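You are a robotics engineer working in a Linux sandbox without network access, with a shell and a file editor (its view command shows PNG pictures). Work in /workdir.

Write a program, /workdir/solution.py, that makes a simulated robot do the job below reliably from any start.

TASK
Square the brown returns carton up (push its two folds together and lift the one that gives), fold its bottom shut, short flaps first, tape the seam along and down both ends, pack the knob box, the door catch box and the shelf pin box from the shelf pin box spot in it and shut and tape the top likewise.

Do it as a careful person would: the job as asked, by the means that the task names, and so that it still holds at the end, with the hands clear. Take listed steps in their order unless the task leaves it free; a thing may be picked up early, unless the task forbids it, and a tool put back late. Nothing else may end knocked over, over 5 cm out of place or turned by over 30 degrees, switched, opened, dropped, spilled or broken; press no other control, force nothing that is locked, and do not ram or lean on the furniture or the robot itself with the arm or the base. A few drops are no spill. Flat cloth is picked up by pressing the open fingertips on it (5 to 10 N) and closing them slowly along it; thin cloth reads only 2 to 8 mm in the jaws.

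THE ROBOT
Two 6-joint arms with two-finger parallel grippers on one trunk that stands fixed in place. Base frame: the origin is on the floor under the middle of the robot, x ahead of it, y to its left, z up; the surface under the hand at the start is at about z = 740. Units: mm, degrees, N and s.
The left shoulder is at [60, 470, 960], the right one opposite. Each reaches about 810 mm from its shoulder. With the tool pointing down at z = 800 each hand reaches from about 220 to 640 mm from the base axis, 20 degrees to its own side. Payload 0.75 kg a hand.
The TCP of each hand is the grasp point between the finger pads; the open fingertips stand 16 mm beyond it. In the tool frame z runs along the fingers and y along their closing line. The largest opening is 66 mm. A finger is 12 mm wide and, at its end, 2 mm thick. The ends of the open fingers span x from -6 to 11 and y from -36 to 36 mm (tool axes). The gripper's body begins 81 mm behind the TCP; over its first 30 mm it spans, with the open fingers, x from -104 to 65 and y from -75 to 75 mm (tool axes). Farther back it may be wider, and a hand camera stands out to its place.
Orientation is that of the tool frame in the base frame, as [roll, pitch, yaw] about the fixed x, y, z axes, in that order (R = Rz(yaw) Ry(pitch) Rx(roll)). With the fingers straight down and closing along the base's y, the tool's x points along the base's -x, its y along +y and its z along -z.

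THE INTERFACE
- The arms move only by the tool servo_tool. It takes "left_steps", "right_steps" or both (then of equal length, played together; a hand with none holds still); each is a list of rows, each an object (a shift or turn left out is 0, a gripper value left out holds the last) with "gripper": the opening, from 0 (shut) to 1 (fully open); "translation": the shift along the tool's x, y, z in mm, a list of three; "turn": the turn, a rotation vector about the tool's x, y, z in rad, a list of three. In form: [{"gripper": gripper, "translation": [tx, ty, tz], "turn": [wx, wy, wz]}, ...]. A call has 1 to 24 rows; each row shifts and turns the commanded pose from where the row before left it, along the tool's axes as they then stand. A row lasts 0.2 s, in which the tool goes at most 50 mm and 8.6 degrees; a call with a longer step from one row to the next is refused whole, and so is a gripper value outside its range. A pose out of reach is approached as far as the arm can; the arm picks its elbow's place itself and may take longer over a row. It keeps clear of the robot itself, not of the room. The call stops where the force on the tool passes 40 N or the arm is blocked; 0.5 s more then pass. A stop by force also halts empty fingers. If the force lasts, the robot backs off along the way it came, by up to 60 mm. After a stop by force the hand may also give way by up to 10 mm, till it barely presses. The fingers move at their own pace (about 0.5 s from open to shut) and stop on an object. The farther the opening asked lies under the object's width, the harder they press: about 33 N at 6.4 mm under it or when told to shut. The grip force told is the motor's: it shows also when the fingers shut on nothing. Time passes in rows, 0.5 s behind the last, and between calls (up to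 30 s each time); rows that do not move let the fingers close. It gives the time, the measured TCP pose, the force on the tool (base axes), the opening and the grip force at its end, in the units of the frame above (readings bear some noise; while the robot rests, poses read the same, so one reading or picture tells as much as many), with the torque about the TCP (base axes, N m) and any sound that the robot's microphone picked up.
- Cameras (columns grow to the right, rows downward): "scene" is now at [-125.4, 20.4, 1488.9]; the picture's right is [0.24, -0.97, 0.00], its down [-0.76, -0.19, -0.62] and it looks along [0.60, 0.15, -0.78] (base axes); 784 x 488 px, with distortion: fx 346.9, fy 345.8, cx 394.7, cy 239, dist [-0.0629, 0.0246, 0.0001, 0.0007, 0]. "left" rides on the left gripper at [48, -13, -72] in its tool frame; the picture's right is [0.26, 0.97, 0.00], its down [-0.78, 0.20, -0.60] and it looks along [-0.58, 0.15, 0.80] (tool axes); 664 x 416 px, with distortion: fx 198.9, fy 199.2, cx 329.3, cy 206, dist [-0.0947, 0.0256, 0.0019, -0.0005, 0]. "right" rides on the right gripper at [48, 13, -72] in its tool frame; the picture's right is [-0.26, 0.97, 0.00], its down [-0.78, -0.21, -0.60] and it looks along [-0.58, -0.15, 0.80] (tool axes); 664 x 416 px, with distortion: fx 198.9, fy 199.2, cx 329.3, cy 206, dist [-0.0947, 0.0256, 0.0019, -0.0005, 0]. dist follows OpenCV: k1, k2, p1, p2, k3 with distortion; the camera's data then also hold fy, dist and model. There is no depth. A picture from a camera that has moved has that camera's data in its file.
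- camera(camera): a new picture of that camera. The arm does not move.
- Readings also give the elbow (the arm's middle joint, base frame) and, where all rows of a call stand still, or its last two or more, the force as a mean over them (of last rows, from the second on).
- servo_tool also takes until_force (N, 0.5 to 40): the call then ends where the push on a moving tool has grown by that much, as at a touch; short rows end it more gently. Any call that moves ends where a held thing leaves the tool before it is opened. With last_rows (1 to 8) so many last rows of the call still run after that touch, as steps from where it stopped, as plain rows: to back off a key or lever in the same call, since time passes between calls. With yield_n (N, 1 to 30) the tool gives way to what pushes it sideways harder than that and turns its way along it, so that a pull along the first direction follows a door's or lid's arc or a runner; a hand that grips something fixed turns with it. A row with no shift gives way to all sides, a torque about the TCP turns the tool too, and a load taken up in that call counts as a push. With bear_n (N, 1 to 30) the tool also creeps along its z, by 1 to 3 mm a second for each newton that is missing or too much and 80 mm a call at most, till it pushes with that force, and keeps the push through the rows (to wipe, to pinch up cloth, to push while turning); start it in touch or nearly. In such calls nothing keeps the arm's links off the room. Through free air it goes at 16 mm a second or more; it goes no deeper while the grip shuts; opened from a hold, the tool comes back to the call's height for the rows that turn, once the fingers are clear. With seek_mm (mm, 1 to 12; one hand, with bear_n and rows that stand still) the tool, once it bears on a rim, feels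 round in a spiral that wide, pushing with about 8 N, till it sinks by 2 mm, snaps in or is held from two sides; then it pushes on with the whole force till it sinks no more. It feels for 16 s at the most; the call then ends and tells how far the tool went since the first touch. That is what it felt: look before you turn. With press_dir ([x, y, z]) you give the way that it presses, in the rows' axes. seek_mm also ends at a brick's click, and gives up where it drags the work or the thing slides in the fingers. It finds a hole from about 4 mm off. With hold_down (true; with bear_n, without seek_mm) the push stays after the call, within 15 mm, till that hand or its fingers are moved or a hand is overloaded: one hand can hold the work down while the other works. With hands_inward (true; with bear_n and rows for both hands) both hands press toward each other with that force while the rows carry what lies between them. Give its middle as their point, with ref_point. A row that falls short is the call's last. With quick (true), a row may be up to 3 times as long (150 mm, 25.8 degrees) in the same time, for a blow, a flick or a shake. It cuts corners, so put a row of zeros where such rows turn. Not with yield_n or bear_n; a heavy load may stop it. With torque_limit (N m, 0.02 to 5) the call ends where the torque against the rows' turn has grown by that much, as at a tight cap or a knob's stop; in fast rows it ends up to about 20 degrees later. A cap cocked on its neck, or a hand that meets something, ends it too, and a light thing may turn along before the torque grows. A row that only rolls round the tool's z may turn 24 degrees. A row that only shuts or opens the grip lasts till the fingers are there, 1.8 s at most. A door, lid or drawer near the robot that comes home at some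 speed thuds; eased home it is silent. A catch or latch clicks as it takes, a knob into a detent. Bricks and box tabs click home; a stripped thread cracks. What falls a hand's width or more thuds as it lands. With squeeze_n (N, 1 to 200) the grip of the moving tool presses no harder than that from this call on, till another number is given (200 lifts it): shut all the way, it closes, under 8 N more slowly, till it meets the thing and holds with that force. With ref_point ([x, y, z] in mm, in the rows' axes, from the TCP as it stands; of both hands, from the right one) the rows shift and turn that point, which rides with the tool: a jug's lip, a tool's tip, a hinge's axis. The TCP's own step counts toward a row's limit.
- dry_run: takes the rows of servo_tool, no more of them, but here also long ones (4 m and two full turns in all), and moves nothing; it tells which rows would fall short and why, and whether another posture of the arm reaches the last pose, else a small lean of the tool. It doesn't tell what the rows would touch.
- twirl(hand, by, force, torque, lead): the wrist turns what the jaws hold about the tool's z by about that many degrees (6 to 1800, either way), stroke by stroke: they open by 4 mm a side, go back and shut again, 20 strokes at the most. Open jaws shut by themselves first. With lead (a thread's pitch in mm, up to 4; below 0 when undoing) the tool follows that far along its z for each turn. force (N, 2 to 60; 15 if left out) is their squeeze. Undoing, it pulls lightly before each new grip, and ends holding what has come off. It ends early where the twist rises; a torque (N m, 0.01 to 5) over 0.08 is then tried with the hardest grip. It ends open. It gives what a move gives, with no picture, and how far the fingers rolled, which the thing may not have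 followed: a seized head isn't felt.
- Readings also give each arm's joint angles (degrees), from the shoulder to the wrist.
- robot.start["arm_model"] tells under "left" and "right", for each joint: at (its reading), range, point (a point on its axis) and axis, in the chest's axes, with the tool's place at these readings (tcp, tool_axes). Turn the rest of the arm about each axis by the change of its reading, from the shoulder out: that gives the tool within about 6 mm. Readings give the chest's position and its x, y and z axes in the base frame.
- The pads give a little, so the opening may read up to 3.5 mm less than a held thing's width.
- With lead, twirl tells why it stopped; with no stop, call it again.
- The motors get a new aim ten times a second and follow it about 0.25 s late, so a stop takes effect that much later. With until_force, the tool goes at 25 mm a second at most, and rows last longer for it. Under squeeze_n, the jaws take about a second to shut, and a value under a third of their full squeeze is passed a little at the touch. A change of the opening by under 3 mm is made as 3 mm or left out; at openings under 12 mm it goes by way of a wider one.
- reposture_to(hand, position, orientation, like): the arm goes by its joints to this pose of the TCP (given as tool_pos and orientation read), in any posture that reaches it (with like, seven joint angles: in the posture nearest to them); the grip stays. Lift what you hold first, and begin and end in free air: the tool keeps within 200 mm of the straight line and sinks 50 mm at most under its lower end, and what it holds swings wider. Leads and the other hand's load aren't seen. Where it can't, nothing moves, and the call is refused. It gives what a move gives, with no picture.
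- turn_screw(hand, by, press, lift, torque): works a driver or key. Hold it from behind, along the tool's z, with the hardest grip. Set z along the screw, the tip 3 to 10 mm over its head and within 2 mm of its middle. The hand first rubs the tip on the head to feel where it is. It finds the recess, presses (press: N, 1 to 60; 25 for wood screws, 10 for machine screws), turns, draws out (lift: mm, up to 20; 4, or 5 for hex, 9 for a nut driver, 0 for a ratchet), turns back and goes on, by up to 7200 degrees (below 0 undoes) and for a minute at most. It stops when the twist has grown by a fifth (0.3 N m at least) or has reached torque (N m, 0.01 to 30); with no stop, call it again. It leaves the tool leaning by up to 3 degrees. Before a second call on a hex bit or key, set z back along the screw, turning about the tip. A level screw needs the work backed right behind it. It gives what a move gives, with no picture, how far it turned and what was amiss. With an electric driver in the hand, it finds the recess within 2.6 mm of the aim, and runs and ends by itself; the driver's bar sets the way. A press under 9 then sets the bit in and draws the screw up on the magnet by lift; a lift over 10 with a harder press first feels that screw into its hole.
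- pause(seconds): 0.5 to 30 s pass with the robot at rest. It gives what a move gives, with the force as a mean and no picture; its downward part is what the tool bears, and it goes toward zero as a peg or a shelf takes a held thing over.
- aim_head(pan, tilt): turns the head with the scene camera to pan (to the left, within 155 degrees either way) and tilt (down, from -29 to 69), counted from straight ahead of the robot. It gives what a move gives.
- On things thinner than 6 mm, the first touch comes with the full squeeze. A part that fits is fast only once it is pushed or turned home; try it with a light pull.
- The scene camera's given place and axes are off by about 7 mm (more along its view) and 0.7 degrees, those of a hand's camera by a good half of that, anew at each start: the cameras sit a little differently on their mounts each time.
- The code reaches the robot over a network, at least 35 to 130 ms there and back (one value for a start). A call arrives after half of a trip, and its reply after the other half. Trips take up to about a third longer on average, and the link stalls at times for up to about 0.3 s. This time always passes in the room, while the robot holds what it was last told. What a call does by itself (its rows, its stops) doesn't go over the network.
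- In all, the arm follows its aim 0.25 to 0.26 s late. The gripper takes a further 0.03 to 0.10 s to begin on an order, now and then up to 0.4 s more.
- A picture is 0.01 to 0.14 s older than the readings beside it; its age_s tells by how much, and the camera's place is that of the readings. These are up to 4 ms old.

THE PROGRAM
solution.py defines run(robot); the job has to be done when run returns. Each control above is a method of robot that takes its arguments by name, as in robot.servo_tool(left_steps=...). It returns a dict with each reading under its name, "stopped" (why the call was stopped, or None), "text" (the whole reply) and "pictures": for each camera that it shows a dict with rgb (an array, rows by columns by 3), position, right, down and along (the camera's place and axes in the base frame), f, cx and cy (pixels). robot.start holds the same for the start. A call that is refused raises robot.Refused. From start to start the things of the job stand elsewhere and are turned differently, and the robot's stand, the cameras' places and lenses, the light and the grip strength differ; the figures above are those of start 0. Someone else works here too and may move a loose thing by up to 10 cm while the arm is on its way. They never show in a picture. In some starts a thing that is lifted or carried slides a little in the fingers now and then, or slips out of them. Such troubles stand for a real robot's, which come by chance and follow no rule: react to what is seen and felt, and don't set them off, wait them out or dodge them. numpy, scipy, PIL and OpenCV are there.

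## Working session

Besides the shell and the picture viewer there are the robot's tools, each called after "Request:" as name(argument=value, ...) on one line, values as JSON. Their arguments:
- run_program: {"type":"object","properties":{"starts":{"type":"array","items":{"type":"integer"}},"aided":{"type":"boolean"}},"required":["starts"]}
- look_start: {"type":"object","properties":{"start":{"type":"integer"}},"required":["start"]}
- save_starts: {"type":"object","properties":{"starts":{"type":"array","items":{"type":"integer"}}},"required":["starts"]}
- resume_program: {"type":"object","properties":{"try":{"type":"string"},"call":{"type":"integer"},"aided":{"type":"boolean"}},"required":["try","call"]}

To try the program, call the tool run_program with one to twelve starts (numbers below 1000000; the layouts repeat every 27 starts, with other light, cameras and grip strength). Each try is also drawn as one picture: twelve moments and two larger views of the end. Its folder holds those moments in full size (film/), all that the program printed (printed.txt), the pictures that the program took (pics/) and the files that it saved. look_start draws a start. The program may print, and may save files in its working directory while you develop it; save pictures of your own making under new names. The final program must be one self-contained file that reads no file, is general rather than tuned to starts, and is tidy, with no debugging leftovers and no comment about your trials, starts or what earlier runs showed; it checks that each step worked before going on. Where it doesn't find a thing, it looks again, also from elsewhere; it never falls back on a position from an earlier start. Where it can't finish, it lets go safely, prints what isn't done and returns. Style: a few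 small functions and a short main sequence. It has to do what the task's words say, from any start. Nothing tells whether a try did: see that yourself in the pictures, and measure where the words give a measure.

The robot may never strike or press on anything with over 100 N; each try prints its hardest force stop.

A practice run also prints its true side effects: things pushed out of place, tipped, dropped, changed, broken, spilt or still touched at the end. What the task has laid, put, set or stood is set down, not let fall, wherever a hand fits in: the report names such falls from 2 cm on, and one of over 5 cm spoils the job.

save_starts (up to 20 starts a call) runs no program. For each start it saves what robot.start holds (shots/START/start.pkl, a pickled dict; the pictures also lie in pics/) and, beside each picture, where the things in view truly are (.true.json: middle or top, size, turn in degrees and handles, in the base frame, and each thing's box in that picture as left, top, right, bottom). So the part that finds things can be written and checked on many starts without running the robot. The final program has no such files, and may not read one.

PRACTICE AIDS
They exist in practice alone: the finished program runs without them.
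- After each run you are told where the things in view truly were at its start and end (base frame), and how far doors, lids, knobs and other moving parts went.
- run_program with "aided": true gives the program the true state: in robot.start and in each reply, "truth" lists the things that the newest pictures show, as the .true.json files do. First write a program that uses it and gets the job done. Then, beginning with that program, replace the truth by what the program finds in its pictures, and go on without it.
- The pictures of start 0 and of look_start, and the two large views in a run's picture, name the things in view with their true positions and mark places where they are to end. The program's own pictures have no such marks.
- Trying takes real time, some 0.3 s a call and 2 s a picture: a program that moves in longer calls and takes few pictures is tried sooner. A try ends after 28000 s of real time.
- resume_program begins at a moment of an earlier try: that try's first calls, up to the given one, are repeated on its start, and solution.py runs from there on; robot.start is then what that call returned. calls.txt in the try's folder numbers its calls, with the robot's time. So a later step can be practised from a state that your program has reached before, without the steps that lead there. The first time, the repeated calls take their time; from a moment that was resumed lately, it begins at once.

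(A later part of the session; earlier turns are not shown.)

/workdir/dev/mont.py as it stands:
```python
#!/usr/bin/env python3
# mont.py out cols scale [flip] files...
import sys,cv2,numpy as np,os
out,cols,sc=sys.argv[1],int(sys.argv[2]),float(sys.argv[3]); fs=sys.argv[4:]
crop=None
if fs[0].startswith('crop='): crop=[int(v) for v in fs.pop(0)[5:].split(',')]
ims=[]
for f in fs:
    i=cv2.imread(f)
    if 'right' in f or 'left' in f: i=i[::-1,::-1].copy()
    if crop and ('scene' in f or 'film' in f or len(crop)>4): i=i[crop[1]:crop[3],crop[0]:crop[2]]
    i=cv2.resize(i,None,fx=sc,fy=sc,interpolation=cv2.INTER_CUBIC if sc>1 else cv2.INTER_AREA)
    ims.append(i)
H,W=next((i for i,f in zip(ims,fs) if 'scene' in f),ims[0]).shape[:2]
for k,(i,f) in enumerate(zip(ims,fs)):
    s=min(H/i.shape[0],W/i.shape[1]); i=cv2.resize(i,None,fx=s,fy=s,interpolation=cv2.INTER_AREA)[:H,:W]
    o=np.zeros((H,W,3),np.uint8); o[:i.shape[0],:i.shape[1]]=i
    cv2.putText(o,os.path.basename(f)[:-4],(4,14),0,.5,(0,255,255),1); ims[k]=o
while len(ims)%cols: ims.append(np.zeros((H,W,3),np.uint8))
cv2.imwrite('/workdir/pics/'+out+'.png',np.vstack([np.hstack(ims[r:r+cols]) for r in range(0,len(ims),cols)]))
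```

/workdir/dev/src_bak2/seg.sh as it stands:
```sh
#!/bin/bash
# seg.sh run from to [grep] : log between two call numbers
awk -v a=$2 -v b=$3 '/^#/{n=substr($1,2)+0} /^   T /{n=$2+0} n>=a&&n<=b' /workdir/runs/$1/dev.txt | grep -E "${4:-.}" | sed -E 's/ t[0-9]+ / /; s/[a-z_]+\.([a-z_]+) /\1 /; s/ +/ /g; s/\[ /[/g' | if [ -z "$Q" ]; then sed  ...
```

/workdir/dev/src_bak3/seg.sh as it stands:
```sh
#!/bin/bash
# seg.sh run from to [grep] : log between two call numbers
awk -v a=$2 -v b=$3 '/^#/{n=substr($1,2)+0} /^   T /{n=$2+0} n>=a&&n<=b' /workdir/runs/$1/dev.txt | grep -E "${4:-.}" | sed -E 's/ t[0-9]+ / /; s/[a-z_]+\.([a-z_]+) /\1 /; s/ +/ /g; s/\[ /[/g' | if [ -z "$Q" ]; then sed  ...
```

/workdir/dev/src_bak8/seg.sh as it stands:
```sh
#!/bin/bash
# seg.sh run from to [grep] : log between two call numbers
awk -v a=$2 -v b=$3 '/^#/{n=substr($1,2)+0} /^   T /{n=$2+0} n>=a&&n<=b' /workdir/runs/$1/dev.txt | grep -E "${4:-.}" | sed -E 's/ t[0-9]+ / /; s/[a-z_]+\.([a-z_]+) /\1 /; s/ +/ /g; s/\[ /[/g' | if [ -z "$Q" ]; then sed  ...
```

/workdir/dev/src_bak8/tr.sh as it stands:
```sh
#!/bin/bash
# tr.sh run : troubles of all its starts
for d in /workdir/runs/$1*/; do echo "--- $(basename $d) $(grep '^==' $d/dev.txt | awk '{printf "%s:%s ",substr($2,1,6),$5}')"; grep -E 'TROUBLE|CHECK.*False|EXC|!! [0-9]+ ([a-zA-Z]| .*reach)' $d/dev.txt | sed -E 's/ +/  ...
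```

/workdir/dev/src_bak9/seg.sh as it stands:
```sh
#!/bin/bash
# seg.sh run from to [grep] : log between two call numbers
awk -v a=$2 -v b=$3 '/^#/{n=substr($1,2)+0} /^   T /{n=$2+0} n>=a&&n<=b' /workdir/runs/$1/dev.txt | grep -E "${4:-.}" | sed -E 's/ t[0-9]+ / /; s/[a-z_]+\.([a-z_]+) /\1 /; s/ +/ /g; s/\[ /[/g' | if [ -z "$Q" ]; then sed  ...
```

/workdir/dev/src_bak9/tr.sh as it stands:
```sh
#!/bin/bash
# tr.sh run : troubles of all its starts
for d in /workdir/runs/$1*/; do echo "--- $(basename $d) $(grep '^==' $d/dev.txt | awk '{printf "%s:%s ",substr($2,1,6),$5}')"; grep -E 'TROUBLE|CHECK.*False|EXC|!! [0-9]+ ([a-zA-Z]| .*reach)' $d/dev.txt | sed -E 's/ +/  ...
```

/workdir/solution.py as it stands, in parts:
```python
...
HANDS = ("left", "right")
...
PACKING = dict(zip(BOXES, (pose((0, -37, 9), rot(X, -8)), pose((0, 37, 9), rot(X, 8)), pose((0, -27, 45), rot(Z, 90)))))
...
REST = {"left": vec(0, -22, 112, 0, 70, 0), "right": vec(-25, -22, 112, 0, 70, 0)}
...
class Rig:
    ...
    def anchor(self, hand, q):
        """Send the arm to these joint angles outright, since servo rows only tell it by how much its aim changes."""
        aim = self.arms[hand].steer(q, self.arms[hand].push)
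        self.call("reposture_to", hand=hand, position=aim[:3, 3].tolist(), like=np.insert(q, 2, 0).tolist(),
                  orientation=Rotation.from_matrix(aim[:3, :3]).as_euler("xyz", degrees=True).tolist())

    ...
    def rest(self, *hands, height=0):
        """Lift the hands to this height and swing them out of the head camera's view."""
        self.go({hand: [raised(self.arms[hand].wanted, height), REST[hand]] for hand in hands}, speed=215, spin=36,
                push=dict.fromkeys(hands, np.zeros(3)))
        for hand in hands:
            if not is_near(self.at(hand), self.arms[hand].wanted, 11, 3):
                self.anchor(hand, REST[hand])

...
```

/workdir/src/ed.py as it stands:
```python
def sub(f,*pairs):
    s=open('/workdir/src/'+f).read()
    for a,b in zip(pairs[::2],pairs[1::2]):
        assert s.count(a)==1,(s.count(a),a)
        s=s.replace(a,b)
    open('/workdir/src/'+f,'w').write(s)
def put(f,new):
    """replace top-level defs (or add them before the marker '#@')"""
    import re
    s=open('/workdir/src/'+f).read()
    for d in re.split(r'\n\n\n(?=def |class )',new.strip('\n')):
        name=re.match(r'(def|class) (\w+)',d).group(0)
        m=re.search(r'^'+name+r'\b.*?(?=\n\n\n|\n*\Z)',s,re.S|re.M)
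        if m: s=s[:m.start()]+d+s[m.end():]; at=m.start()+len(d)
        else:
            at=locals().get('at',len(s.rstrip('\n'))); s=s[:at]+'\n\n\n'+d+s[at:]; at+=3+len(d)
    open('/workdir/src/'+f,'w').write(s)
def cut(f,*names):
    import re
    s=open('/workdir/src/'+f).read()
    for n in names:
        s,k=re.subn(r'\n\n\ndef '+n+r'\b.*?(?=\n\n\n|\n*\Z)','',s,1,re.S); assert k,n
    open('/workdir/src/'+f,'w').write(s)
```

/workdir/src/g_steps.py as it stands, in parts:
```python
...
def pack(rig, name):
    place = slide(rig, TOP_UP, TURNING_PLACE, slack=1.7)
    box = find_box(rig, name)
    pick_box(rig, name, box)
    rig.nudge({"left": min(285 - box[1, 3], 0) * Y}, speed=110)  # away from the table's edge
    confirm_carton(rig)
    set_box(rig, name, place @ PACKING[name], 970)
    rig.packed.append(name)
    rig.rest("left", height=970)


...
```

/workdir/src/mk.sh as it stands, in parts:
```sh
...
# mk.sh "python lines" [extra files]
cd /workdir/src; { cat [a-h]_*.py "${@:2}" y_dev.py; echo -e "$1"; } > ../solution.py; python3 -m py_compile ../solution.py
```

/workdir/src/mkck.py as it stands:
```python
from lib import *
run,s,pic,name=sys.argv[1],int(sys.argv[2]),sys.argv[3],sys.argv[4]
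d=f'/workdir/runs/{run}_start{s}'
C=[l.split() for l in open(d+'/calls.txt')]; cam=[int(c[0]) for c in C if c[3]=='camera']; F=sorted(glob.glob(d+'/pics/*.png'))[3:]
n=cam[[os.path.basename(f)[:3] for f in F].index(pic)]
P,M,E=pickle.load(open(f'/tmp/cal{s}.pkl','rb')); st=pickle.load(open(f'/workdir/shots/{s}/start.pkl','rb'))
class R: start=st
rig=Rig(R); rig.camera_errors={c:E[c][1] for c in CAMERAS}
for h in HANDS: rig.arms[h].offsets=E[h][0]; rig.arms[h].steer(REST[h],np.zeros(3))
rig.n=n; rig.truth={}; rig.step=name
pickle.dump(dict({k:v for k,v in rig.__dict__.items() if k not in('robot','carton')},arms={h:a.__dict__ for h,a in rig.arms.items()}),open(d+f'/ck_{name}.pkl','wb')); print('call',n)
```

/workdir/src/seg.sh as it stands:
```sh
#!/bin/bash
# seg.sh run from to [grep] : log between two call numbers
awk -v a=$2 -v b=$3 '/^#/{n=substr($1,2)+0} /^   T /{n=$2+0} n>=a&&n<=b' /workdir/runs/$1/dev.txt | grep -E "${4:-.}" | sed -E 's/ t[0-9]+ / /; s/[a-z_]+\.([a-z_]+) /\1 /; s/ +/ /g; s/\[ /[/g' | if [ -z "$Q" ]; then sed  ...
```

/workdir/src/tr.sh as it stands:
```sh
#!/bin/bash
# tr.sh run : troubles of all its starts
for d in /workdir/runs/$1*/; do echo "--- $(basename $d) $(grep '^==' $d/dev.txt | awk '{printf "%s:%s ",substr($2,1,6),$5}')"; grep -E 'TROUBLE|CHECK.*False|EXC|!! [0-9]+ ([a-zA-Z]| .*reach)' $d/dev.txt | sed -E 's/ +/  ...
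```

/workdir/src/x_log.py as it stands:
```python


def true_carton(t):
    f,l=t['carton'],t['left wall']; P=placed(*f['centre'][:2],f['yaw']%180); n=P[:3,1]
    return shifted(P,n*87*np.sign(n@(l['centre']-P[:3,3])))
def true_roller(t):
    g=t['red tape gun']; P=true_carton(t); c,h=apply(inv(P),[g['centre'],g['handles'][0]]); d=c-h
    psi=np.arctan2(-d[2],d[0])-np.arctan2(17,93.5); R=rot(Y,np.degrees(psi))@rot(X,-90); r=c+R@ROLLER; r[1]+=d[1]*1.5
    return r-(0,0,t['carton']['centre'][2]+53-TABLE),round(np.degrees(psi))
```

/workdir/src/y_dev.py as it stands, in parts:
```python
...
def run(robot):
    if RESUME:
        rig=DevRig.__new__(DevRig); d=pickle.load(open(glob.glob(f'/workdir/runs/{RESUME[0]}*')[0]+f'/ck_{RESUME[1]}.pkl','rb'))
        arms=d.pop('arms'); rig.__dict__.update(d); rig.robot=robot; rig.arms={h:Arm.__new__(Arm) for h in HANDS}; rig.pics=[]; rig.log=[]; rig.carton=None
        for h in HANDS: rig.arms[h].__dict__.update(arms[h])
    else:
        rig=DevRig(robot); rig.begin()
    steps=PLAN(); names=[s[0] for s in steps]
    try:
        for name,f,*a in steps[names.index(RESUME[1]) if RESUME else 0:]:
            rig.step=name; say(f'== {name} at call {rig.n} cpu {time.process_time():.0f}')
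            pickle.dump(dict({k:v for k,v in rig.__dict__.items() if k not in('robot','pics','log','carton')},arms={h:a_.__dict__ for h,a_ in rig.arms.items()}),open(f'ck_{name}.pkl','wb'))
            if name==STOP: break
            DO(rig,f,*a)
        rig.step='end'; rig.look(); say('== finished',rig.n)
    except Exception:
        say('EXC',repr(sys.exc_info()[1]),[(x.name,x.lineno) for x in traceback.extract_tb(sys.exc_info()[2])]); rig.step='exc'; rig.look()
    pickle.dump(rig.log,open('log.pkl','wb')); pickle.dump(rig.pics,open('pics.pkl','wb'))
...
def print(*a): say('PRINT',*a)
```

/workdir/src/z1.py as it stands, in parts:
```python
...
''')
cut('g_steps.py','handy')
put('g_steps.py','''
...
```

```bash
cd /workdir/src; ./tr.sh 075; ./seg.sh 075_start56 502 570 '^   T|set_box|pick_box' | cut -c1-130 | grep -v fit | head -70; grep -c ease /workdir/runs/075_start56/dev.txt
```

```text
--- 075_start56 pack1:502 pack2:575 pack3:625 short2:677 long2:699 tape2:722 finish: 
TROUBLE 511 the left hand has lost what it held ['pack', 'nudge', 'go']
CHECK pack1 False
tints 
 T 503 car[477,8,792]-94/90 red[454,-568,769]-2/0 kno[371,364,759]-90/0 doo[457,363,755]-90/0 she[542,363,757]-89/0 th88 lt=-1
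#505 hover l p[367 359 844] e[-5 4 -6] a1 F[1 0 4] g66.0 L5.2
#506 pick_box l p[365 359 822] e[-7 4 -4] a1 F[2 0 4] g66.0 L5.4
#508 pick_box l p[380 363 787] e[7 4 10] a2 F[3 2 23] g66.0 L5.7
#509 stay l p[381 363 787] e[9 4 11] a3 F[1 1 26] g58.7 L5.7
#510 nudge l p[369 363 823] e[-4 4 -1] a1 F[-1 -1 -6] g31.7 L5.4
 T 526 kno[368,363,759]-91/0
#528 hover l p[368 354 848] e[0 0 -2] a0 F[1 1 4] g65.8 L5.2
#529 pick_box l p[367 354 824] e[-1 0 -2] a0 F[1 0 4] g65.8 L5.4
#531 pick_box l p[368 360 775] e[-1 2 -1] a0 F[2 -2 4] g65.8 L5.7
#532 stay l p[368 360 774] e[-1 3 -2] a0 F[2 0 6] g54.2 L5.7
#533 nudge l p[371 359 824] e[2 1 0] a0 F[-1 -1 -8] g54.2 L5.4
 T 535 kno[370,294,808]-91/0 bb=90 fb=90 lb=90 rb=90 bt=-33 ft=-30
#536 set_box l p[370 291 872] e[-48 289 -98] a9 F[1 0 -8] g54.2 L5.6
 T 537 kno[368,294,858]-91/0 rt=0
#538 set_box l p[371 290 920] e[-47 289 -50] a9 F[0 0 -8] g54.2 L5.4
 T 539 kno[368,294,905]-91/0
#540 set_box l p[370 290 972] e[-48 289 2] a8 F[1 0 -6] g54.2 L5.2
 T 541 kno[368,295,950]-91/3
#542 set_box l p[379 241 973] e[-39 240 3] a8 F[-7 4 -3] g54.2 L5.9
 T 543 kno[378,245,950]-91/4
#544 set_box l p[386 193 970] e[-32 191 0] a6 F[-6 4 -3] g54.2 L6.5
 T 545 kno[386,197,948]-91/4
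#546 set_box l p[394 145 969] e[-24 143 -1] a5 F[-8 6 -4] g54.2 L7.3
 T 547 kno[394,149,948]-92/6
#548 set_box l p[402 97 968] e[-16 96 -2] a3 F[-8 8 -4] g54.2 L8.1
 T 549 kno[404,102,948]-93/7
#550 set_box l p[411 50 967] e[-7 49 -3] a2 F[-8 10 -6] g54.2 L8.9
 T 551 kno[413,55,946]-93/8
#552 set_box l p[417 2 968] e[-1 0 -2] a1 F[-10 12 -5] g54.2 L9.8
 T 553 kno[420,6,949]-94/9
#554 set_box l p[418 1 969] e[0 -1 -1] a0 F[-10 14 -6] g54.2 L9.8
#556 set_box l p[418 1 931] e[0 0 131] a1 F[2 -2 3] g54.2 L9.8
 T 557 kno[421,6,911]-94/9
#558 set_box l p[417 2 899] e[-1 1 99] a0 F[1 -2 1] g54.2 L9.8
 T 559 kno[420,6,879]-94/9
#560 set_box l p[416 1 865] e[-2 -1 66] a0 F[2 -2 1] g54.2 L9.9
 T 561 kno[420,6,845]-94/9
#562 set_box l p[416 0 832] e[-2 -1 32] a0 F[0 -2 1] g54.2 L10.0
 T 563 kno[420,5,811]-94/9
#564 set_box l p[415 2 795] e[-3 0 -4] a1 F[2 -2 1] g54.2 L10.0
 T 565 kno[420,6,776]-94/9
#566 set_box l p[417 0 791] e[-1 -1 6] a0 F[-2 2 5] g54.3 L10.1
 T 567 kno[421,5,771]-94/9
#568 set_box l p[417 0 789] e[-1 -1 4] a0 F[-3 3 10] g54.2 L10.1
 T 569 kno[422,4,770]-95/9
#570 stay l p[417 1 783] e[-1 0 -2] a0 F[-2 3 4] g61.3 L10.1
0
```

```bash
cd /workdir/runs; python3 /workdir/dev/mont.py m 3 4 crop=130,190,270,310 073_start56/pics/533_scene.png 075_start56/p535_pack1_scene.png 073_start56/pics/562_scene.png; sed -n '502,523p' 073_start56/calls.txt | tr '\n' ';'; echo; ls -d */ | tr '\n' ' ' | cut -c1-1500; for f in $(ls */dev.txt | tail -40); do grep -h -E 'pick_box l' $f | awk 'NR%2==0' ; done | sed -E 's/.* e(\[[^]]*\]) a([0-9]+) F(\[[^]]*\]).*/\1 \3/' | tr -d '[]' | awk '{n++; if($3>4||$6>12)print; ex[$1]++} END{print n; for(k in ex)printf "%s:%s ",k,ex[k]}'
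```

```text
502 1280.3 s camera;503 1285.9 s camera;504 1291.1 s camera;505 1300.0 s servo_tool;506 1301.2 s servo_tool;507 1301.3 s camera;508 1305.5 s servo_tool;509 1307.7 s servo_tool;510 1309.2 s servo_tool;511 1310.5 s servo_tool;512 1310.7 s camera;513 1319.4 s servo_tool;514 1322.0 s servo_tool;515 1323.2 s servo_tool;516 1324.7 s servo_tool;517 1325.9 s servo_tool;518 1330.3 s servo_tool;519 1333.5 s servo_tool;520 1333.6 s camera;521 1337.1 s servo_tool;522 1339.2 s camera;523 1348.2 s servo_tool;
003_start25/ 004_start25/ 005_start25/ 005_start3/ 006_start25/ 006_start3/ 007_start25/ 008_start25/ 009_start25/ 010_start25/ 011_start25/ 012_start25/ 013_start25/ 014_start25/ 015_start25/ 016_start25/ 017_start25/ 018_start25/ 019_start25/ 020_start25/ 021_start25/ 022_start25/ 023_start25/ 024_start25/ 025_start25/ 026_start25/ 027_start25/ 028_start25/ 029_start25/ 030_start25/ 031_start25/ 032_start25/ 033_start25/ 034_start25/ 035_start25/ 036_start25/ 037_start25/ 038_start25/ 039_start25/ 040_start25/ 041_start25/ 042_start25/ 043_start25/ 044_start25/ 045_start25/ 046_start25/ 047_start25/ 048_start0/ 048_start12/ 048_start25/ 049_start0/ 049_start12/ 049_start25/ 050_start0/ 050_start12/ 050_start19/ 050_start2/ 050_start26/ 050_start5/ 051_start2/ 052_start2/ 053_start19/ 054_start0/ 054_start15/ 054_start2/ 054_start26/ 054_start5/ 054_start7/ 055_start1/ 055_start15/ 055_start2/ 055_start3/ 055_start4/ 055_start6/ 056_start10/ 056_start11/ 056_start12/ 056_start13/ 056_start8/ 056_start9/ 057_start14/ 057_start16/ 057_start17/ 057_start18/ 057_start19/ 057_start20/ 058_start16/ 059_start16/ 059_start21/ 059_start22/ 059_start23/ 059_start24/ 059_start25/ 060_start24/ 061_start27/ 061_start31/ 061_start32/ 061_start33/ 061_start49/ 061_start51/ 062_start22/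 062_start23/ 062_start4/ 063_start28/ 063_start29/ 063_start30/ 063_start34/ 063_start35/ 063_start36/ 063_start37/ 063_start51/ 064_start35/ 065_start35/ 066_start35/ 066_start36/ 066_start38/ 066_start39/ 
7 4 10 3 2 23
145
0:30 7:1 -6:2 -4:6 -1:57 -3:12 -2:33 2:2 1:2 
```

View /workdir/pics/m.png

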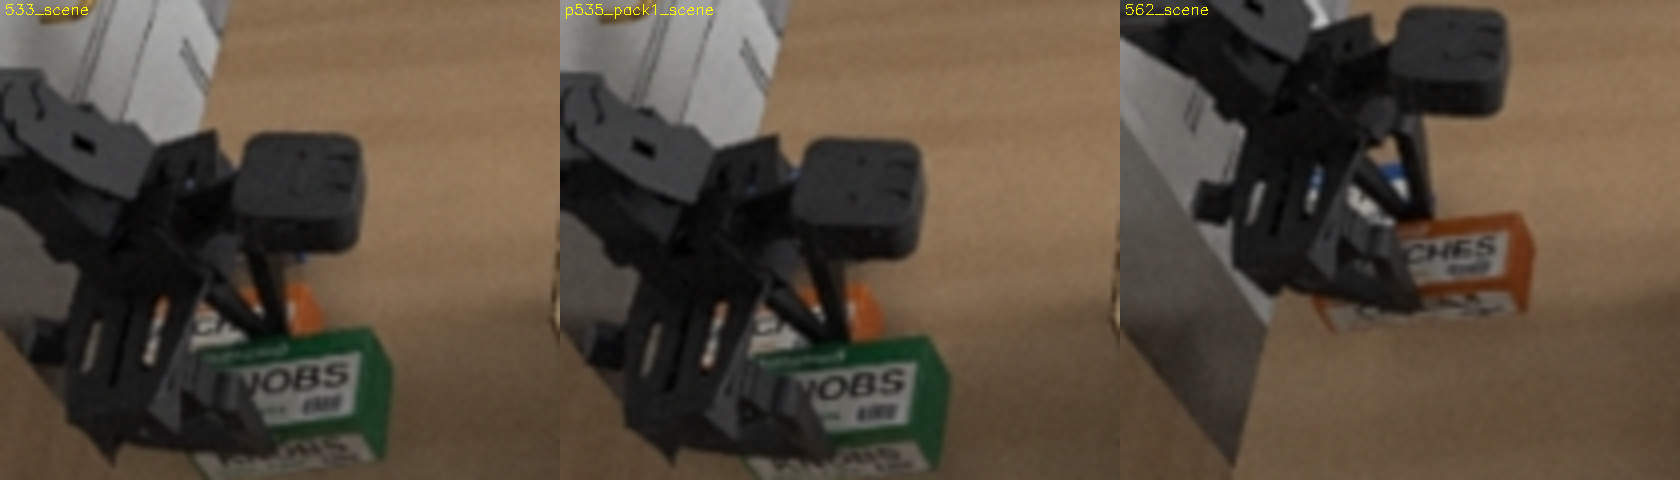

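```bash
cd /workdir/src; cat > /tmp/e2.py <<'EOF'
from ed import *
sub('g_steps.py','place @ PACKING[name], 970)','place @ PACKING[name], 1000)','rig.rest("left", height=970)','rig.rest("left", height=985)')
sub('y_dev.py',"        for h in HANDS: rig.arms[h].__dict__.update(arms[h])\n","        for h in HANDS: rig.arms[h].__dict__.update(arms[h])\n        rig.step='resume'; rig.reply=robot.start\n        for h in HANDS: rig.anchor(h,REST[h])\n")
EOF
./py /tmp/e2.py; ./py mkck.py 073 56 611 long2; { cat [a-h]_*.py x_log.py y_dev.py; echo "FILM={'ease_short_flaps':24,'bend_flaps':24}; LIMIT=4; RESUME=('073_start56','long2')"; } > ../solution.py; python3 -m py_compile ../solution.py
```

```text
call 590
```

Request:
resume_program(try="073_start56", call=590, aided=true)

```text
start 56: the program ran to its end; ended at 2937 s after 396 calls; force stops 1, the hardest at 40 N; side effects: none; picture: runs/076_start56/film.png
truly, at the start (base frame, mm): knob box middle [330.0, 104.0, 759.0], turned -105.0 degrees; brown returns carton inside top [446.0, -164.0, 828.0], turned -116.0 degrees; door catch box middle [437.0, 172.0, 755.0], turned -91.0 degrees; shelf pin box middle [538.0, 114.0, 757.0], turned -101.0 degrees; brown returns carton back wall middle [411.0, -336.0, 752.0], turned to 178.0 degrees (shut 90.0, open 0.0); brown returns carton back bottom flap middle [327.0, -294.0, 752.0], turned to 0.0 degrees (shut 90.0, open 0.0); brown returns carton right bottom flap middle [314.0, -327.0, 745.0], turned to -0.0 degrees (shut 90.0, open 0.0); brown returns carton back top flap middle [495.0, -377.0, 752.0], turned to 0.0 degrees (shut 90.0, open 0.0); brown returns carton front bottom flap middle [402.0, -142.0, 742.0], turned to 0.0 degrees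 (shut 90.0, open 0.0); brown returns carton left wall middle [502.0, -152.0, 749.0], turned to 2.0 degrees (shut 90.0, open 0.0); brown returns carton left bottom flap middle [421.0, -112.0, 749.0], turned to 0.0 degrees (shut 90.0, open 0.0); brown returns carton front top flap middle [570.0, -225.0, 742.0], turned to 0.0 degrees (shut 90.0, open 0.0); brown returns carton left top flap middle [582.0, -192.0, 749.0], turned to 0.0 degrees (shut 90.0, open 0.0); red tape gun middle [448.0, -566.0, 769.0], turned -3.0 degrees
truly, at the end (base frame, mm): brown returns carton middle [632.0, 275.0, 792.0], turned -61.0 degrees; knob box middle [538.0, 232.0, 766.0], turned -42.0 degrees; brown returns carton inside top [556.0, 233.0, 748.0], turned -61.0 degrees; door catch box middle [533.0, 146.0, 762.0], turned -61.0 degrees; shelf pin box middle [523.0, 197.0, 801.0], turned 31.0 degrees; brown returns carton left top flap middle [520.0, 299.0, 839.0], turned to 90.3 degrees (shut 90.0, open 0.0); red tape gun middle [454.0, -568.0, 769.0], turned -2.0 degrees; brown returns carton left wall middle [498.0, 336.0, 792.0], turned to 87.8 degrees (shut 90.0, open 0.0); brown returns carton back top flap middle [477.0, 181.0, 886.0], turned to -9.7 degrees (shut 90.0, open 0.0); brown returns carton front top flap middle [637.0, 277.0, 886.0], turned to -7.5 degrees (shut 90.0, open 0.0); brown returns carton back wall middle [483.0, 185.0, 792.0], turned to 92.2 degrees (shut 90.0, open 0.0)
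truly, parts that move: brown returns carton back wall turns from 90 (shut) to 0 (open) degrees: 178 at the start, 91.8 to 178 on the way, 92.2 at the end; brown returns carton back bottom flap turns from 90 (shut) to 0 (open) degrees: 0 at the start, 0 to 90.2 on the way, 90 at the end; brown returns carton right bottom flap turns from 90 (shut) to 0 (open) degrees: -0 at the start, -0 to 89.9 on the way, 89.8 at the end; brown returns carton back top flap turns from 90 (shut) to 0 (open) degrees: 0 at the start, -33.4 to 1.6 on the way, -9.7 at the end; brown returns carton front bottom flap turns from 90 (shut) to 0 (open) degrees: 0 at the start, 0 to 90.2 on the way, 90 at the end; brown returns carton left wall turns from 90 (shut) to 0 (open) degrees: 2 at the start, 2 to 88.2 on the way, 87.8 at the end; brown returns carton left bottom flap turns from 90 (shut) to 0 (open) degrees: 0 at the start, 0 to 89.9 on the way, 89.7 at the end; brown returns carton front top flap turns from 90 (shut) to 0 (open) degrees: 0 at the start, -30.5 to 9 on the way, -7.5 at the end
```

```bash
cd /workdir/src; ./tr.sh 076 | head -12; ./seg.sh 076_start56 590 690 | grep -v -E 'hover|rest ' | cut -c1-135 | head -90
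```

```text
--- 076_start56 long2:592 
TROUBLE 706 a short flap does not go down ['fold_long_flaps', 'fold_short_flaps']
CHECK long2 False
TROUBLE 827 a short flap does not go down ['fold_long_flaps', 'fold_short_flaps']
CHECK long2 False
TROUBLE 938 a short flap does not go down ['fold_long_flaps', 'fold_short_flaps']
CHECK long2 False
TROUBLE 964 stopped in row 13 (left hand): the arm was blocked; the commanded pose is now the measured one ['fold_long_flaps', 'bend_flaps', 'go', 'pl
TROUBLE in check the carton is not to be seen
CHECK long2 False
EXC Abort('fold the long top flaps') [('run', 1542), ('DO', 1561), ('attempt', 1448), ('st', 1554)]
tints 
#591 anchor l p[370 473 1075] e[-1 3 2] a1 F[7 1 4] g0.0 L3.1
#592 anchor r p[340 -602 1076] e[-2 0 4] a1 F[2 -2 1] g0.0 L3.1
== long2 at call 592 cpu 1
 T 593 car[487,28,792]-88/90 red[454,-568,769]-2/0 kno[428,18,766]-87/0 doo[373,-44,762]-89/0 she[428,3,802]-2/0 th88 lt=90
 fit fit_carton [399 12 740] 92.1 [-1 -24 68 -24 96] d42/18 s1015 q1.45
 T 595 rb=90 bt=-26 ft=-30 rt=61
 fit confirm [400 12 740] 92.5 [-1 -24 68 -24 96] d1/0 s691 q1.16
 fit confirm [400 12 740] 92.5 [-1 -24 68 -24 96] d1/0 s689 q1.16
#596 come_down r p[266 -39 949] e[-1 1 -1] a0 F[1 2 4] g52.8 L6.9
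#597 tow r p[285 -24 911] e[2 1 -1] a0 F[-4 -8 0] g52.8 L7.5
#598 stay r p[286 -23 910] e[2 2 -1] a0 F[-4 -5 2] g2.5 L7.5
#599 tow r p[336 -178 911] e[-3 1 0] a0 F[-4 0 -4] g2.5 L5.6
#600 stay r p[338 -180 913] e[-1 0 1] a0 F[-4 -2 -3] g52.4 L5.6
#601 tow r p[337 -200 951] e[2 1 0] a0 F[0 0 -6] g52.4 L5.1
 T 604 car[467,-10,792]-49/90 red[454,-568,769]-2/0 kno[427,-54,766]-48/0 doo[422,-137,762]-50/0 she[436,-66,802]37/0
 fit fit_carton [406 -77 740] 131.0 [-2 -19 67 -22 95] d47/21 s880 q1.27
 fit fit_carton [405 -76 740] 131.2 [-1 -27 66 -21 93] d46/21 s934 q1.27
 fit short_flaps_are_in [406 -76 740] 131.0 [-1 -27 100 -21 94] d0/0 s812 q1.22
 fit fit_carton [407 -76 740] 131.1 [-1 -28 67 -20 95] d46/21 s852 q1.21
 fit fit_carton [406 -76 740] 131.1 [-1 -27 66 -21 94] d46/21 s911 q1.25
 T 610 th88 bb=90 rb=90 bt=-26 ft=-30 lt=90 rt=61
 fit confirm [406 -76 740] 131.0 [-1 -27 66 -21 94] d0/0 s943 q1.28
 fit confirm [406 -76 740] 131.1 [-1 -27 66 -21 94] d0/0 s942 q1.28
#611 come_down r p[332 -202 948] e[1 1 -1] a1 F[1 1 4] g52.4 L4.9
#612 tow r p[336 -181 905] e[-1 -1 -5] a1 F[-4 -3 1] g52.4 L5.5
#613 stay r p[336 -180 906] e[-1 0 -4] a0 F[-3 -3 2] g2.5 L5.5
#614 tow r p[279 -25 906] e[-1 -2 -4] a0 F[-4 -10 -3] g2.5 L7.4
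#615 stay r p[278 -24 905] e[-2 -1 -5] a0 F[0 2 1] g53.3 L7.4
#616 tow r p[260 -38 949] e[0 -1 1] a0 F[4 10 -1] g53.3 L6.8
 T 618 car[483,21,792]-89/90 kno[424,13,766]-89/0 doo[366,-47,762]-90/0 she[423,-2,802]-4/0
 fit fit_carton [395 8 740] 90.7 [-1 -24 66 -25 97] d39/19 s930 q1.37
 T 620 fb=90 lb=90 rb=90 bt=-27 ft=-30 lt=90 rt=61
 fit confirm [395 8 740] 90.3 [-1 -24 66 -25 97] d0/0 s976 q1.41
 fit confirm [395 8 740] 90.3 [-1 -24 66 -25 97] d0/0 s976 q1.41
#621 come_down r p[396 -159 836] e[-1 0 -1] a0 F[2 1 3] g0.0 L7.2
#622 ease_short_flaps r p[399 -134 836] e[2 0 -1] a0 F[-7 -4 2] g0.0 L7.5
 fit confirm [395 8 740] 90.5 [-1 -24 66 -25 97] d0/0 s939 q1.38
 fit confirm [395 8 740] 90.5 [-1 -24 66 -25 97] d0/0 s939 q1.38
#626 come_down l p[391 193 910] e[-2 -2 0] a0 F[1 -1 3] g0.0 L6.9
#629 bend_flaps l p[396 77 860] e[2 -2 1] a1 F[2 -1 5] g0.0 L8.7
#631 stay l p[396 77 859] e[2 -2 0] a1 F[1 -1 3] g0.0 L8.7
#633 bend_flaps l p[394 111 903] e[0 1 -2] a0 F[7 -8 -2] g0.0 L8.1
#636 nudge r p[398 -160 836] e[2 -1 -1] a0 F[9 5 -5] g0.0 L7.3
 T 638 red[454,-568,769]-2/0
 fit fit_carton [395 8 740] 89.5 [-2 -24 66 -23 98] d40/20 s912 q1.36
 T 640 fb=90 lb=90 rb=90 bt=-27 ft=-30 lt=90 rt=61
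 fit confirm [395 9 740] 89.9 [-2 -24 66 -23 98] d0/0 s920 q1.36
 fit confirm [395 8 740] 89.9 [-2 -24 66 -23 98] d0/0 s920 q1.36
#641 come_down l p[393 176 835] e[-3 1 -2] a0 F[1 1 3] g0.0 L6.9
#642 ease_short_flaps l p[396 151 836] e[1 1 -1] a1 F[-5 6 2] g0.0 L7.2
 T 643 car[483,20,792]-89/90 kno[424,12,766]-89/0 doo[366,-48,762]-90/0 she[423,-3,802]-4/0
 T 645 kno[424,12,766]-88/0 she[423,-4,802]-4/0
 fit confirm [395 7 740] 89.8 [-2 -24 66 -23 98] d2/0 s846 q1.30
 fit confirm [395 7 740] 89.9 [-2 -24 66 -23 98] d2/0 s846 q1.30
#646 come_down r p[390 -179 909] e[-3 -1 -2] a0 F[2 1 4] g0.0 L7.2
 T 648 car[483,19,792]-89/90 kno[424,11,766]-88/0 doo[367,-49,762]-90/0
#649 bend_flaps r p[397 -60 863] e[3 3 4] a1 F[2 1 5] g0.0 L9.0
 T 650 rt=77
#651 stay r p[396 -61 862] e[2 3 3] a1 F[2 1 5] g0.0 L9.0
#653 bend_flaps r p[392 -97 903] e[-1 -2 -2] a0 F[8 10 -1] g0.0 L8.4
 T 654 doo[366,-49,762]-90/0 she[423,-5,802]-4/0 rb=90 rt=61
#656 nudge l p[395 173 836] e[-1 -2 -1] a0 F[7 -4 -5] g0.0 L6.9
 T 658 red[454,-568,769]-2/0 doo[366,-50,762]-90/0
 fit fit_carton [393 7 740] 90.3 [1 -23 66 -28 97] d39/20 s872 q1.31
 T 660 fb=90 lb=90 rb=90 bt=-27 ft=-30 lt=90 rt=61
 fit confirm [393 7 740] 89.8 [1 -23 66 -28 97] d1/1 s951 q1.38
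 fit confirm [393 7 740] 89.8 [1 -23 66 -28 97] d1/0 s950 q1.38
#661 come_down l p[392 193 893] e[0 0 -2] a0 F[1 -1 3] g0.0 L7.0
#661 come_down r p[394 -179 895] e[0 1 0] a0 F[2 1 4] g0.0 L7.3
#664 bend_flaps l p[390 109 820] e[-3 -4 -1] a1 F[5 -9 1] g0.0 L8.3
#664 bend_flaps r p[394 -80 843] e[1 19 22] a4 F[9 19 13] g0.0 L8.6
 T 665 car[483,18,792]-89/90 kno[424,10,766]-89/0 lt=149 rt=103
#666 stay l p[390 109 820] e[-3 -3 -1] a1 F[3 -12 4] g0.0 L8.3
#666 stay r p[393 -81 843] e[0 18 21] a4 F[4 18 13] g0.0 L8.6
#668 bend_flaps l p[391 106 884] e[-1 1 0] a0 F[7 -9 -2] g0.0 L8.2
#668 bend_flaps r p[395 -93 880] e[2 -2 -3] a0 F[8 9 -2] g0.0 L8.5
 T 669 doo[366,-51,762]-90/0 she[423,-6,802]-4/0 rb=90 lt=91 rt=61
 T 671 red[454,-568,769]-2/0
 fit fit_carton [395 4 740] 89.9 [-1 -25 67 -23 97] d36/20 s945 q1.39
 T 673 fb=90 lb=90 rb=90 bt=-27 ft=-30 lt=91 rt=61
 fit confirm [395 4 740] 90.1 [-1 -25 67 -23 97] d0/0 s966 q1.41
 fit confirm [395 4 740] 90.0 [-1 -25 67 -23 97] d0/0 s967 q1.41
#674 come_down l p[394 190 893] e[-2 -2 -2] a0 F[1 0 2] g0.0 L7.1
#674 come_down r p[377 -181 893] e[-2 2 -3] a1 F[1 1 3] g0.0 L7.0
#677 bend_flaps l p[394 104 821] e[-1 -6 0] a1 F[5 -8 2] g0.0 L8.5
#677 bend_flaps r p[387 -83 843] e[0 18 22] a4 F[8 18 12] g0.0 L8.5
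 T 678 car[483,16,792]-89/90 kno[423,8,766]-88/0 doo[366,-53,762]-90/0 she[422,-8,802]-3/0 lt=146 rt=103
#679 stay l p[395 106 820] e[-1 -4 -1] a1 F[5 -13 4] g0.0 L8.4
#679 stay r p[386 -85 843] e[0 16 22] a4 F[8 22 13] g0.0 L8.5
#681 bend_flaps l p[396 102 879] e[1 0 -5] a1 F[7 -8 -3] g0.0 L8.4
```

```bash
cd /workdir/src; Q=1 ./seg.sh 076_start56 953 990 | grep -v -E 'confirm' | cut -c1-150 | head -50; cd /workdir/runs/076_start56; ls p9[5-9]* | tr '\n' ' '; python3 /workdir/dev/mont.py m 3 1.2 crop=170,80,560,350 $(ls p9[6-9]*scene.png | head -3)
```

```text
#953 stay r p[337 -177 913] e[0 3 2] a1 F[-1 -1 -1] g52.3 q[36 2 122 38 36 -126] L5.5
#954 tow r p[335 -202 951] e[2 1 1] a0 F[-1 0 -7] g52.3 q[33 -5 122 34 43 -123] L5.0
#956 rest r p[342 -602 1076] e[0 0 3] a1 F[0 0 -6] g52.3 q[-25 -23 112 2 70 -3] L3.2
 T 957 car[473,-8,792]-50/90 red[454,-568,769]-2/0 kno[433,-52,766]-49/0 doo[428,-135,762]-50/0 she[442,-64,802]36/0
 fit fit_carton [412 -74 740] 130.8 [-1 -28 67 -20 95] d45/21 s953 q1.29
 fit fit_carton [409 -73 740] 129.8 [-3 -27 65 -21 93] d43/20 s887 q1.26
 fit short_flaps_are_in [411 -74 740] 130.2 [-3 -27 96 -21 94] d2/0 s840 q1.26
#959 hover l p[525 34 979] e[1 0 4] a0 F[-15 11 -4] g0.0 q[35 46 41 29 72 116] L10.4
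#959 hover r p[296 -172 976] e[1 3 1] a0 F[-1 -1 3] g0.0 q[56 -13 127 -14 32 24] L4.3
 T 960 th88 rb=90 bt=-27 ft=-30 lt=91 rt=61
#961 come_down l p[524 32 915] e[1 -2 2] a0 F[3 -1 3] g0.0 q[35 47 51 31 62 109] L10.4
#961 come_down r p[295 -174 917] e[0 2 1] a0 F[0 0 4] g0.0 q[56 -6 133 -24 20 35] L4.6
 T 963 car[493,4,792]-53/90 kno[450,-39,766]-52/0 doo[439,-121,762]-54/0 she[458,-52,802]33/0 bt=2 ft=8
TROUBLE 964 stopped in row 13 (left hand): the arm was blocked; the commanded pose is now the measured one ['fold_long_flaps', 'bend_flaps', 'go', 'pl
PRINT fold the long top flaps: stopped in row 13 (left hand): the arm was blocked; the commanded pose is now the measured one
#966 nudge l p[509 10 940] e[-1 3 -16] a2 F[1 -1 -9] g0.0 q[39 41 59 29 52 120] L10.1
#967 nudge l p[512 9 982] e[1 1 -20] a2 F[1 0 -10] g0.0 q[39 40 52 26 59 125] L10.1
#968 nudge l p[512 8 1035] e[1 1 -12] a2 F[-14 13 -10] g0.0 q[39 41 41 23 67 130] L10.2
#970 anchor l p[369 471 1075] e[-2 1 3] a0 F[6 0 3] g0.0 q[2 -23 112 -6 70 -1] L3.1
 !! 970 {'heard': 'thud'}
#972 nudge r p[363 -110 900] e[-2 -2 -1] a1 F[0 -1 -5] g0.0 q[52 12 111 -11 27 19] L6.8
#973 nudge r p[365 -109 945] e[0 -1 -1] a0 F[0 -1 -6] g0.0 q[52 8 107 -9 35 17] L6.6
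#974 nudge r p[365 -109 989] e[-1 -1 -2] a0 F[0 -1 -5] g0.0 q[52 5 102 -8 43 15] L6.5
#975 nudge r p[366 -108 1033] e[0 0 -3] a0 F[0 0 -6] g0.0 q[52 3 96 -6 51 13] L6.4
#976 nudge r p[365 -106 1080] e[-1 2 -2] a0 F[-1 0 -6] g0.0 q[52 2 88 -5 60 12] L6.4
#977 rest r p[343 -599 1074] e[1 2 1] a1 F[7 -3 3] g0.0 q[-24 -23 112 2 70 -2] L3.2
#978 anchor r p[340 -600 1074] e[-2 1 1] a0 F[4 -1 0] g0.0 q[-25 -23 112 2 70 -2] L3.2
 T 979 car[632,275,792]-61/90 red[454,-568,769]-2/0 kno[538,232,766]-42/0 doo[533,146,762]-61/0 she[523,197,801]31/10 bt=-10 ft=-8 lt=90
 fit fit_carton [524 -134 740] 83.7 [3 21 86 69 3] d158/26 s118 q0.69
 fit fit_carton [308 19 740] 89.9 [6 -4 91 44 57] d108/20 s123 q0.66
 fit fit_carton [405 112 740] 118.2 [-10 18 85 9 85] d142/8 s106 q0.64
TROUBLE in check the carton is not to be seen
CHECK long2 False
EXC Abort('fold the long top flaps') [('run', 1542), ('DO', 1561), ('attempt', 1448), ('st', 1554)]
p957_long2_scene.png p958_long2_scene.png p960_long2_scene.png p963_long2_scene.png p979_long2_scene.png p981_long2_scene.png p984_long2_scene.png p986_exc_scene.png 
```

View /workdir/pics/m.png

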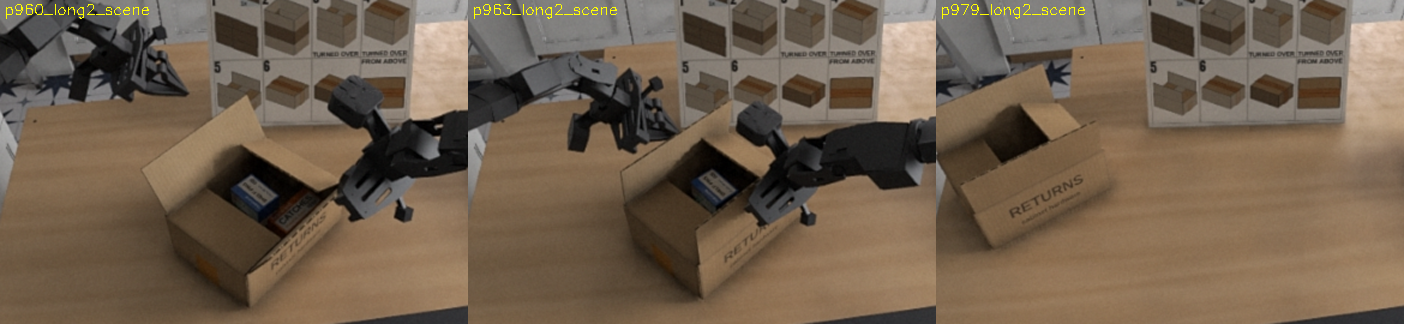

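```bash
cd /workdir/runs; for f in 05[4-9]*/dev.txt 06*/dev.txt 070*/dev.txt 075*/dev.txt 076*/dev.txt; do grep -B1 'fit short_flaps_are_in' $f | grep -v '^--' | sed -E 's/\[ +/[/g; s/ +/ /g' | awk -v f=${f%%/*} 'NR%2==1{a=$(NF-1);b=$0;y=$6} NR%2==0{sub("s","",a);c=$(NF-1);sub("s","",c);match(b,/\] [-0-9.]+ \[[^]]*\]/); print f,c-a,substr(b,RSTART+2,RLENGTH-2)}'; done > /tmp/marg.txt; wc -l /tmp/marg.txt; awk '$2<3' /tmp/marg.txt; grep 076 /tmp/marg.txt | wc -l
```

```text
110 /tmp/marg.txt
076_start56 -29 130.6 [0 -22 65 -21 92]
076_start56 -60 130.1 [-2 -21 66 -21 94]
076_start56 -66 130.8 [-1 -28 67 -20 95]
4
```

```bash
cd /workdir/runs; cat > /workdir/src/marg.py <<'EOF'
import glob,re,sys
out=[]
for f in sorted(sum((glob.glob(f'/workdir/runs/{p}*/dev.txt') for p in sys.argv[1:]),[])):
    L=[l for l in open(f) if l.lstrip().startswith('fit ')]
    for a,b in zip(L,L[1:]):
        if 'short_flaps_are_in.fit_carton' in a and b.split()[1].endswith('.short_flaps_are_in'):
            s=lambda l:int(l.split()[-2][1:]); out.append((s(b)-s(a),f.split('/')[-2],re.sub(' +',' ',a.split(']',1)[1].split(']')[0])))
print(len(out)); [print(*o) for o in sorted(out)[:14]]
EOF
python3 /workdir/src/marg.py 05 06 07
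```

```text
117
-122 076_start56  131.2 [ -1 -27 66 -21 93
-103 076_start56  130.2 [ -1 -24 65 -22 94
-95 076_start56  130.5 [ 0 -27 65 -22 92
-47 076_start56  129.8 [ -3 -27 65 -21 93
3 063_start37  91.7 [ 2 3 97 -1 98
6 050_start2  88.7 [ 1 -32 95 -43 95
6 055_start2  86.6 [ 1 -32 86 -24 98
7 054_start26  89.0 [ 0 2 96 1 98
7 063_start30  88.1 [ -3 -27 98 -25 16
8 055_start15  85.6 [ -2 -33 93 -44 94
8 069_start48  87.5 [ -1 -32 93 -45 95
8 069_start48  91.5 [ 2 1 97 1 98
9 054_start0  90.4 [ 1 1 97 2 98
9 057_start18  86.6 [ -2 -33 95 -45 94
```

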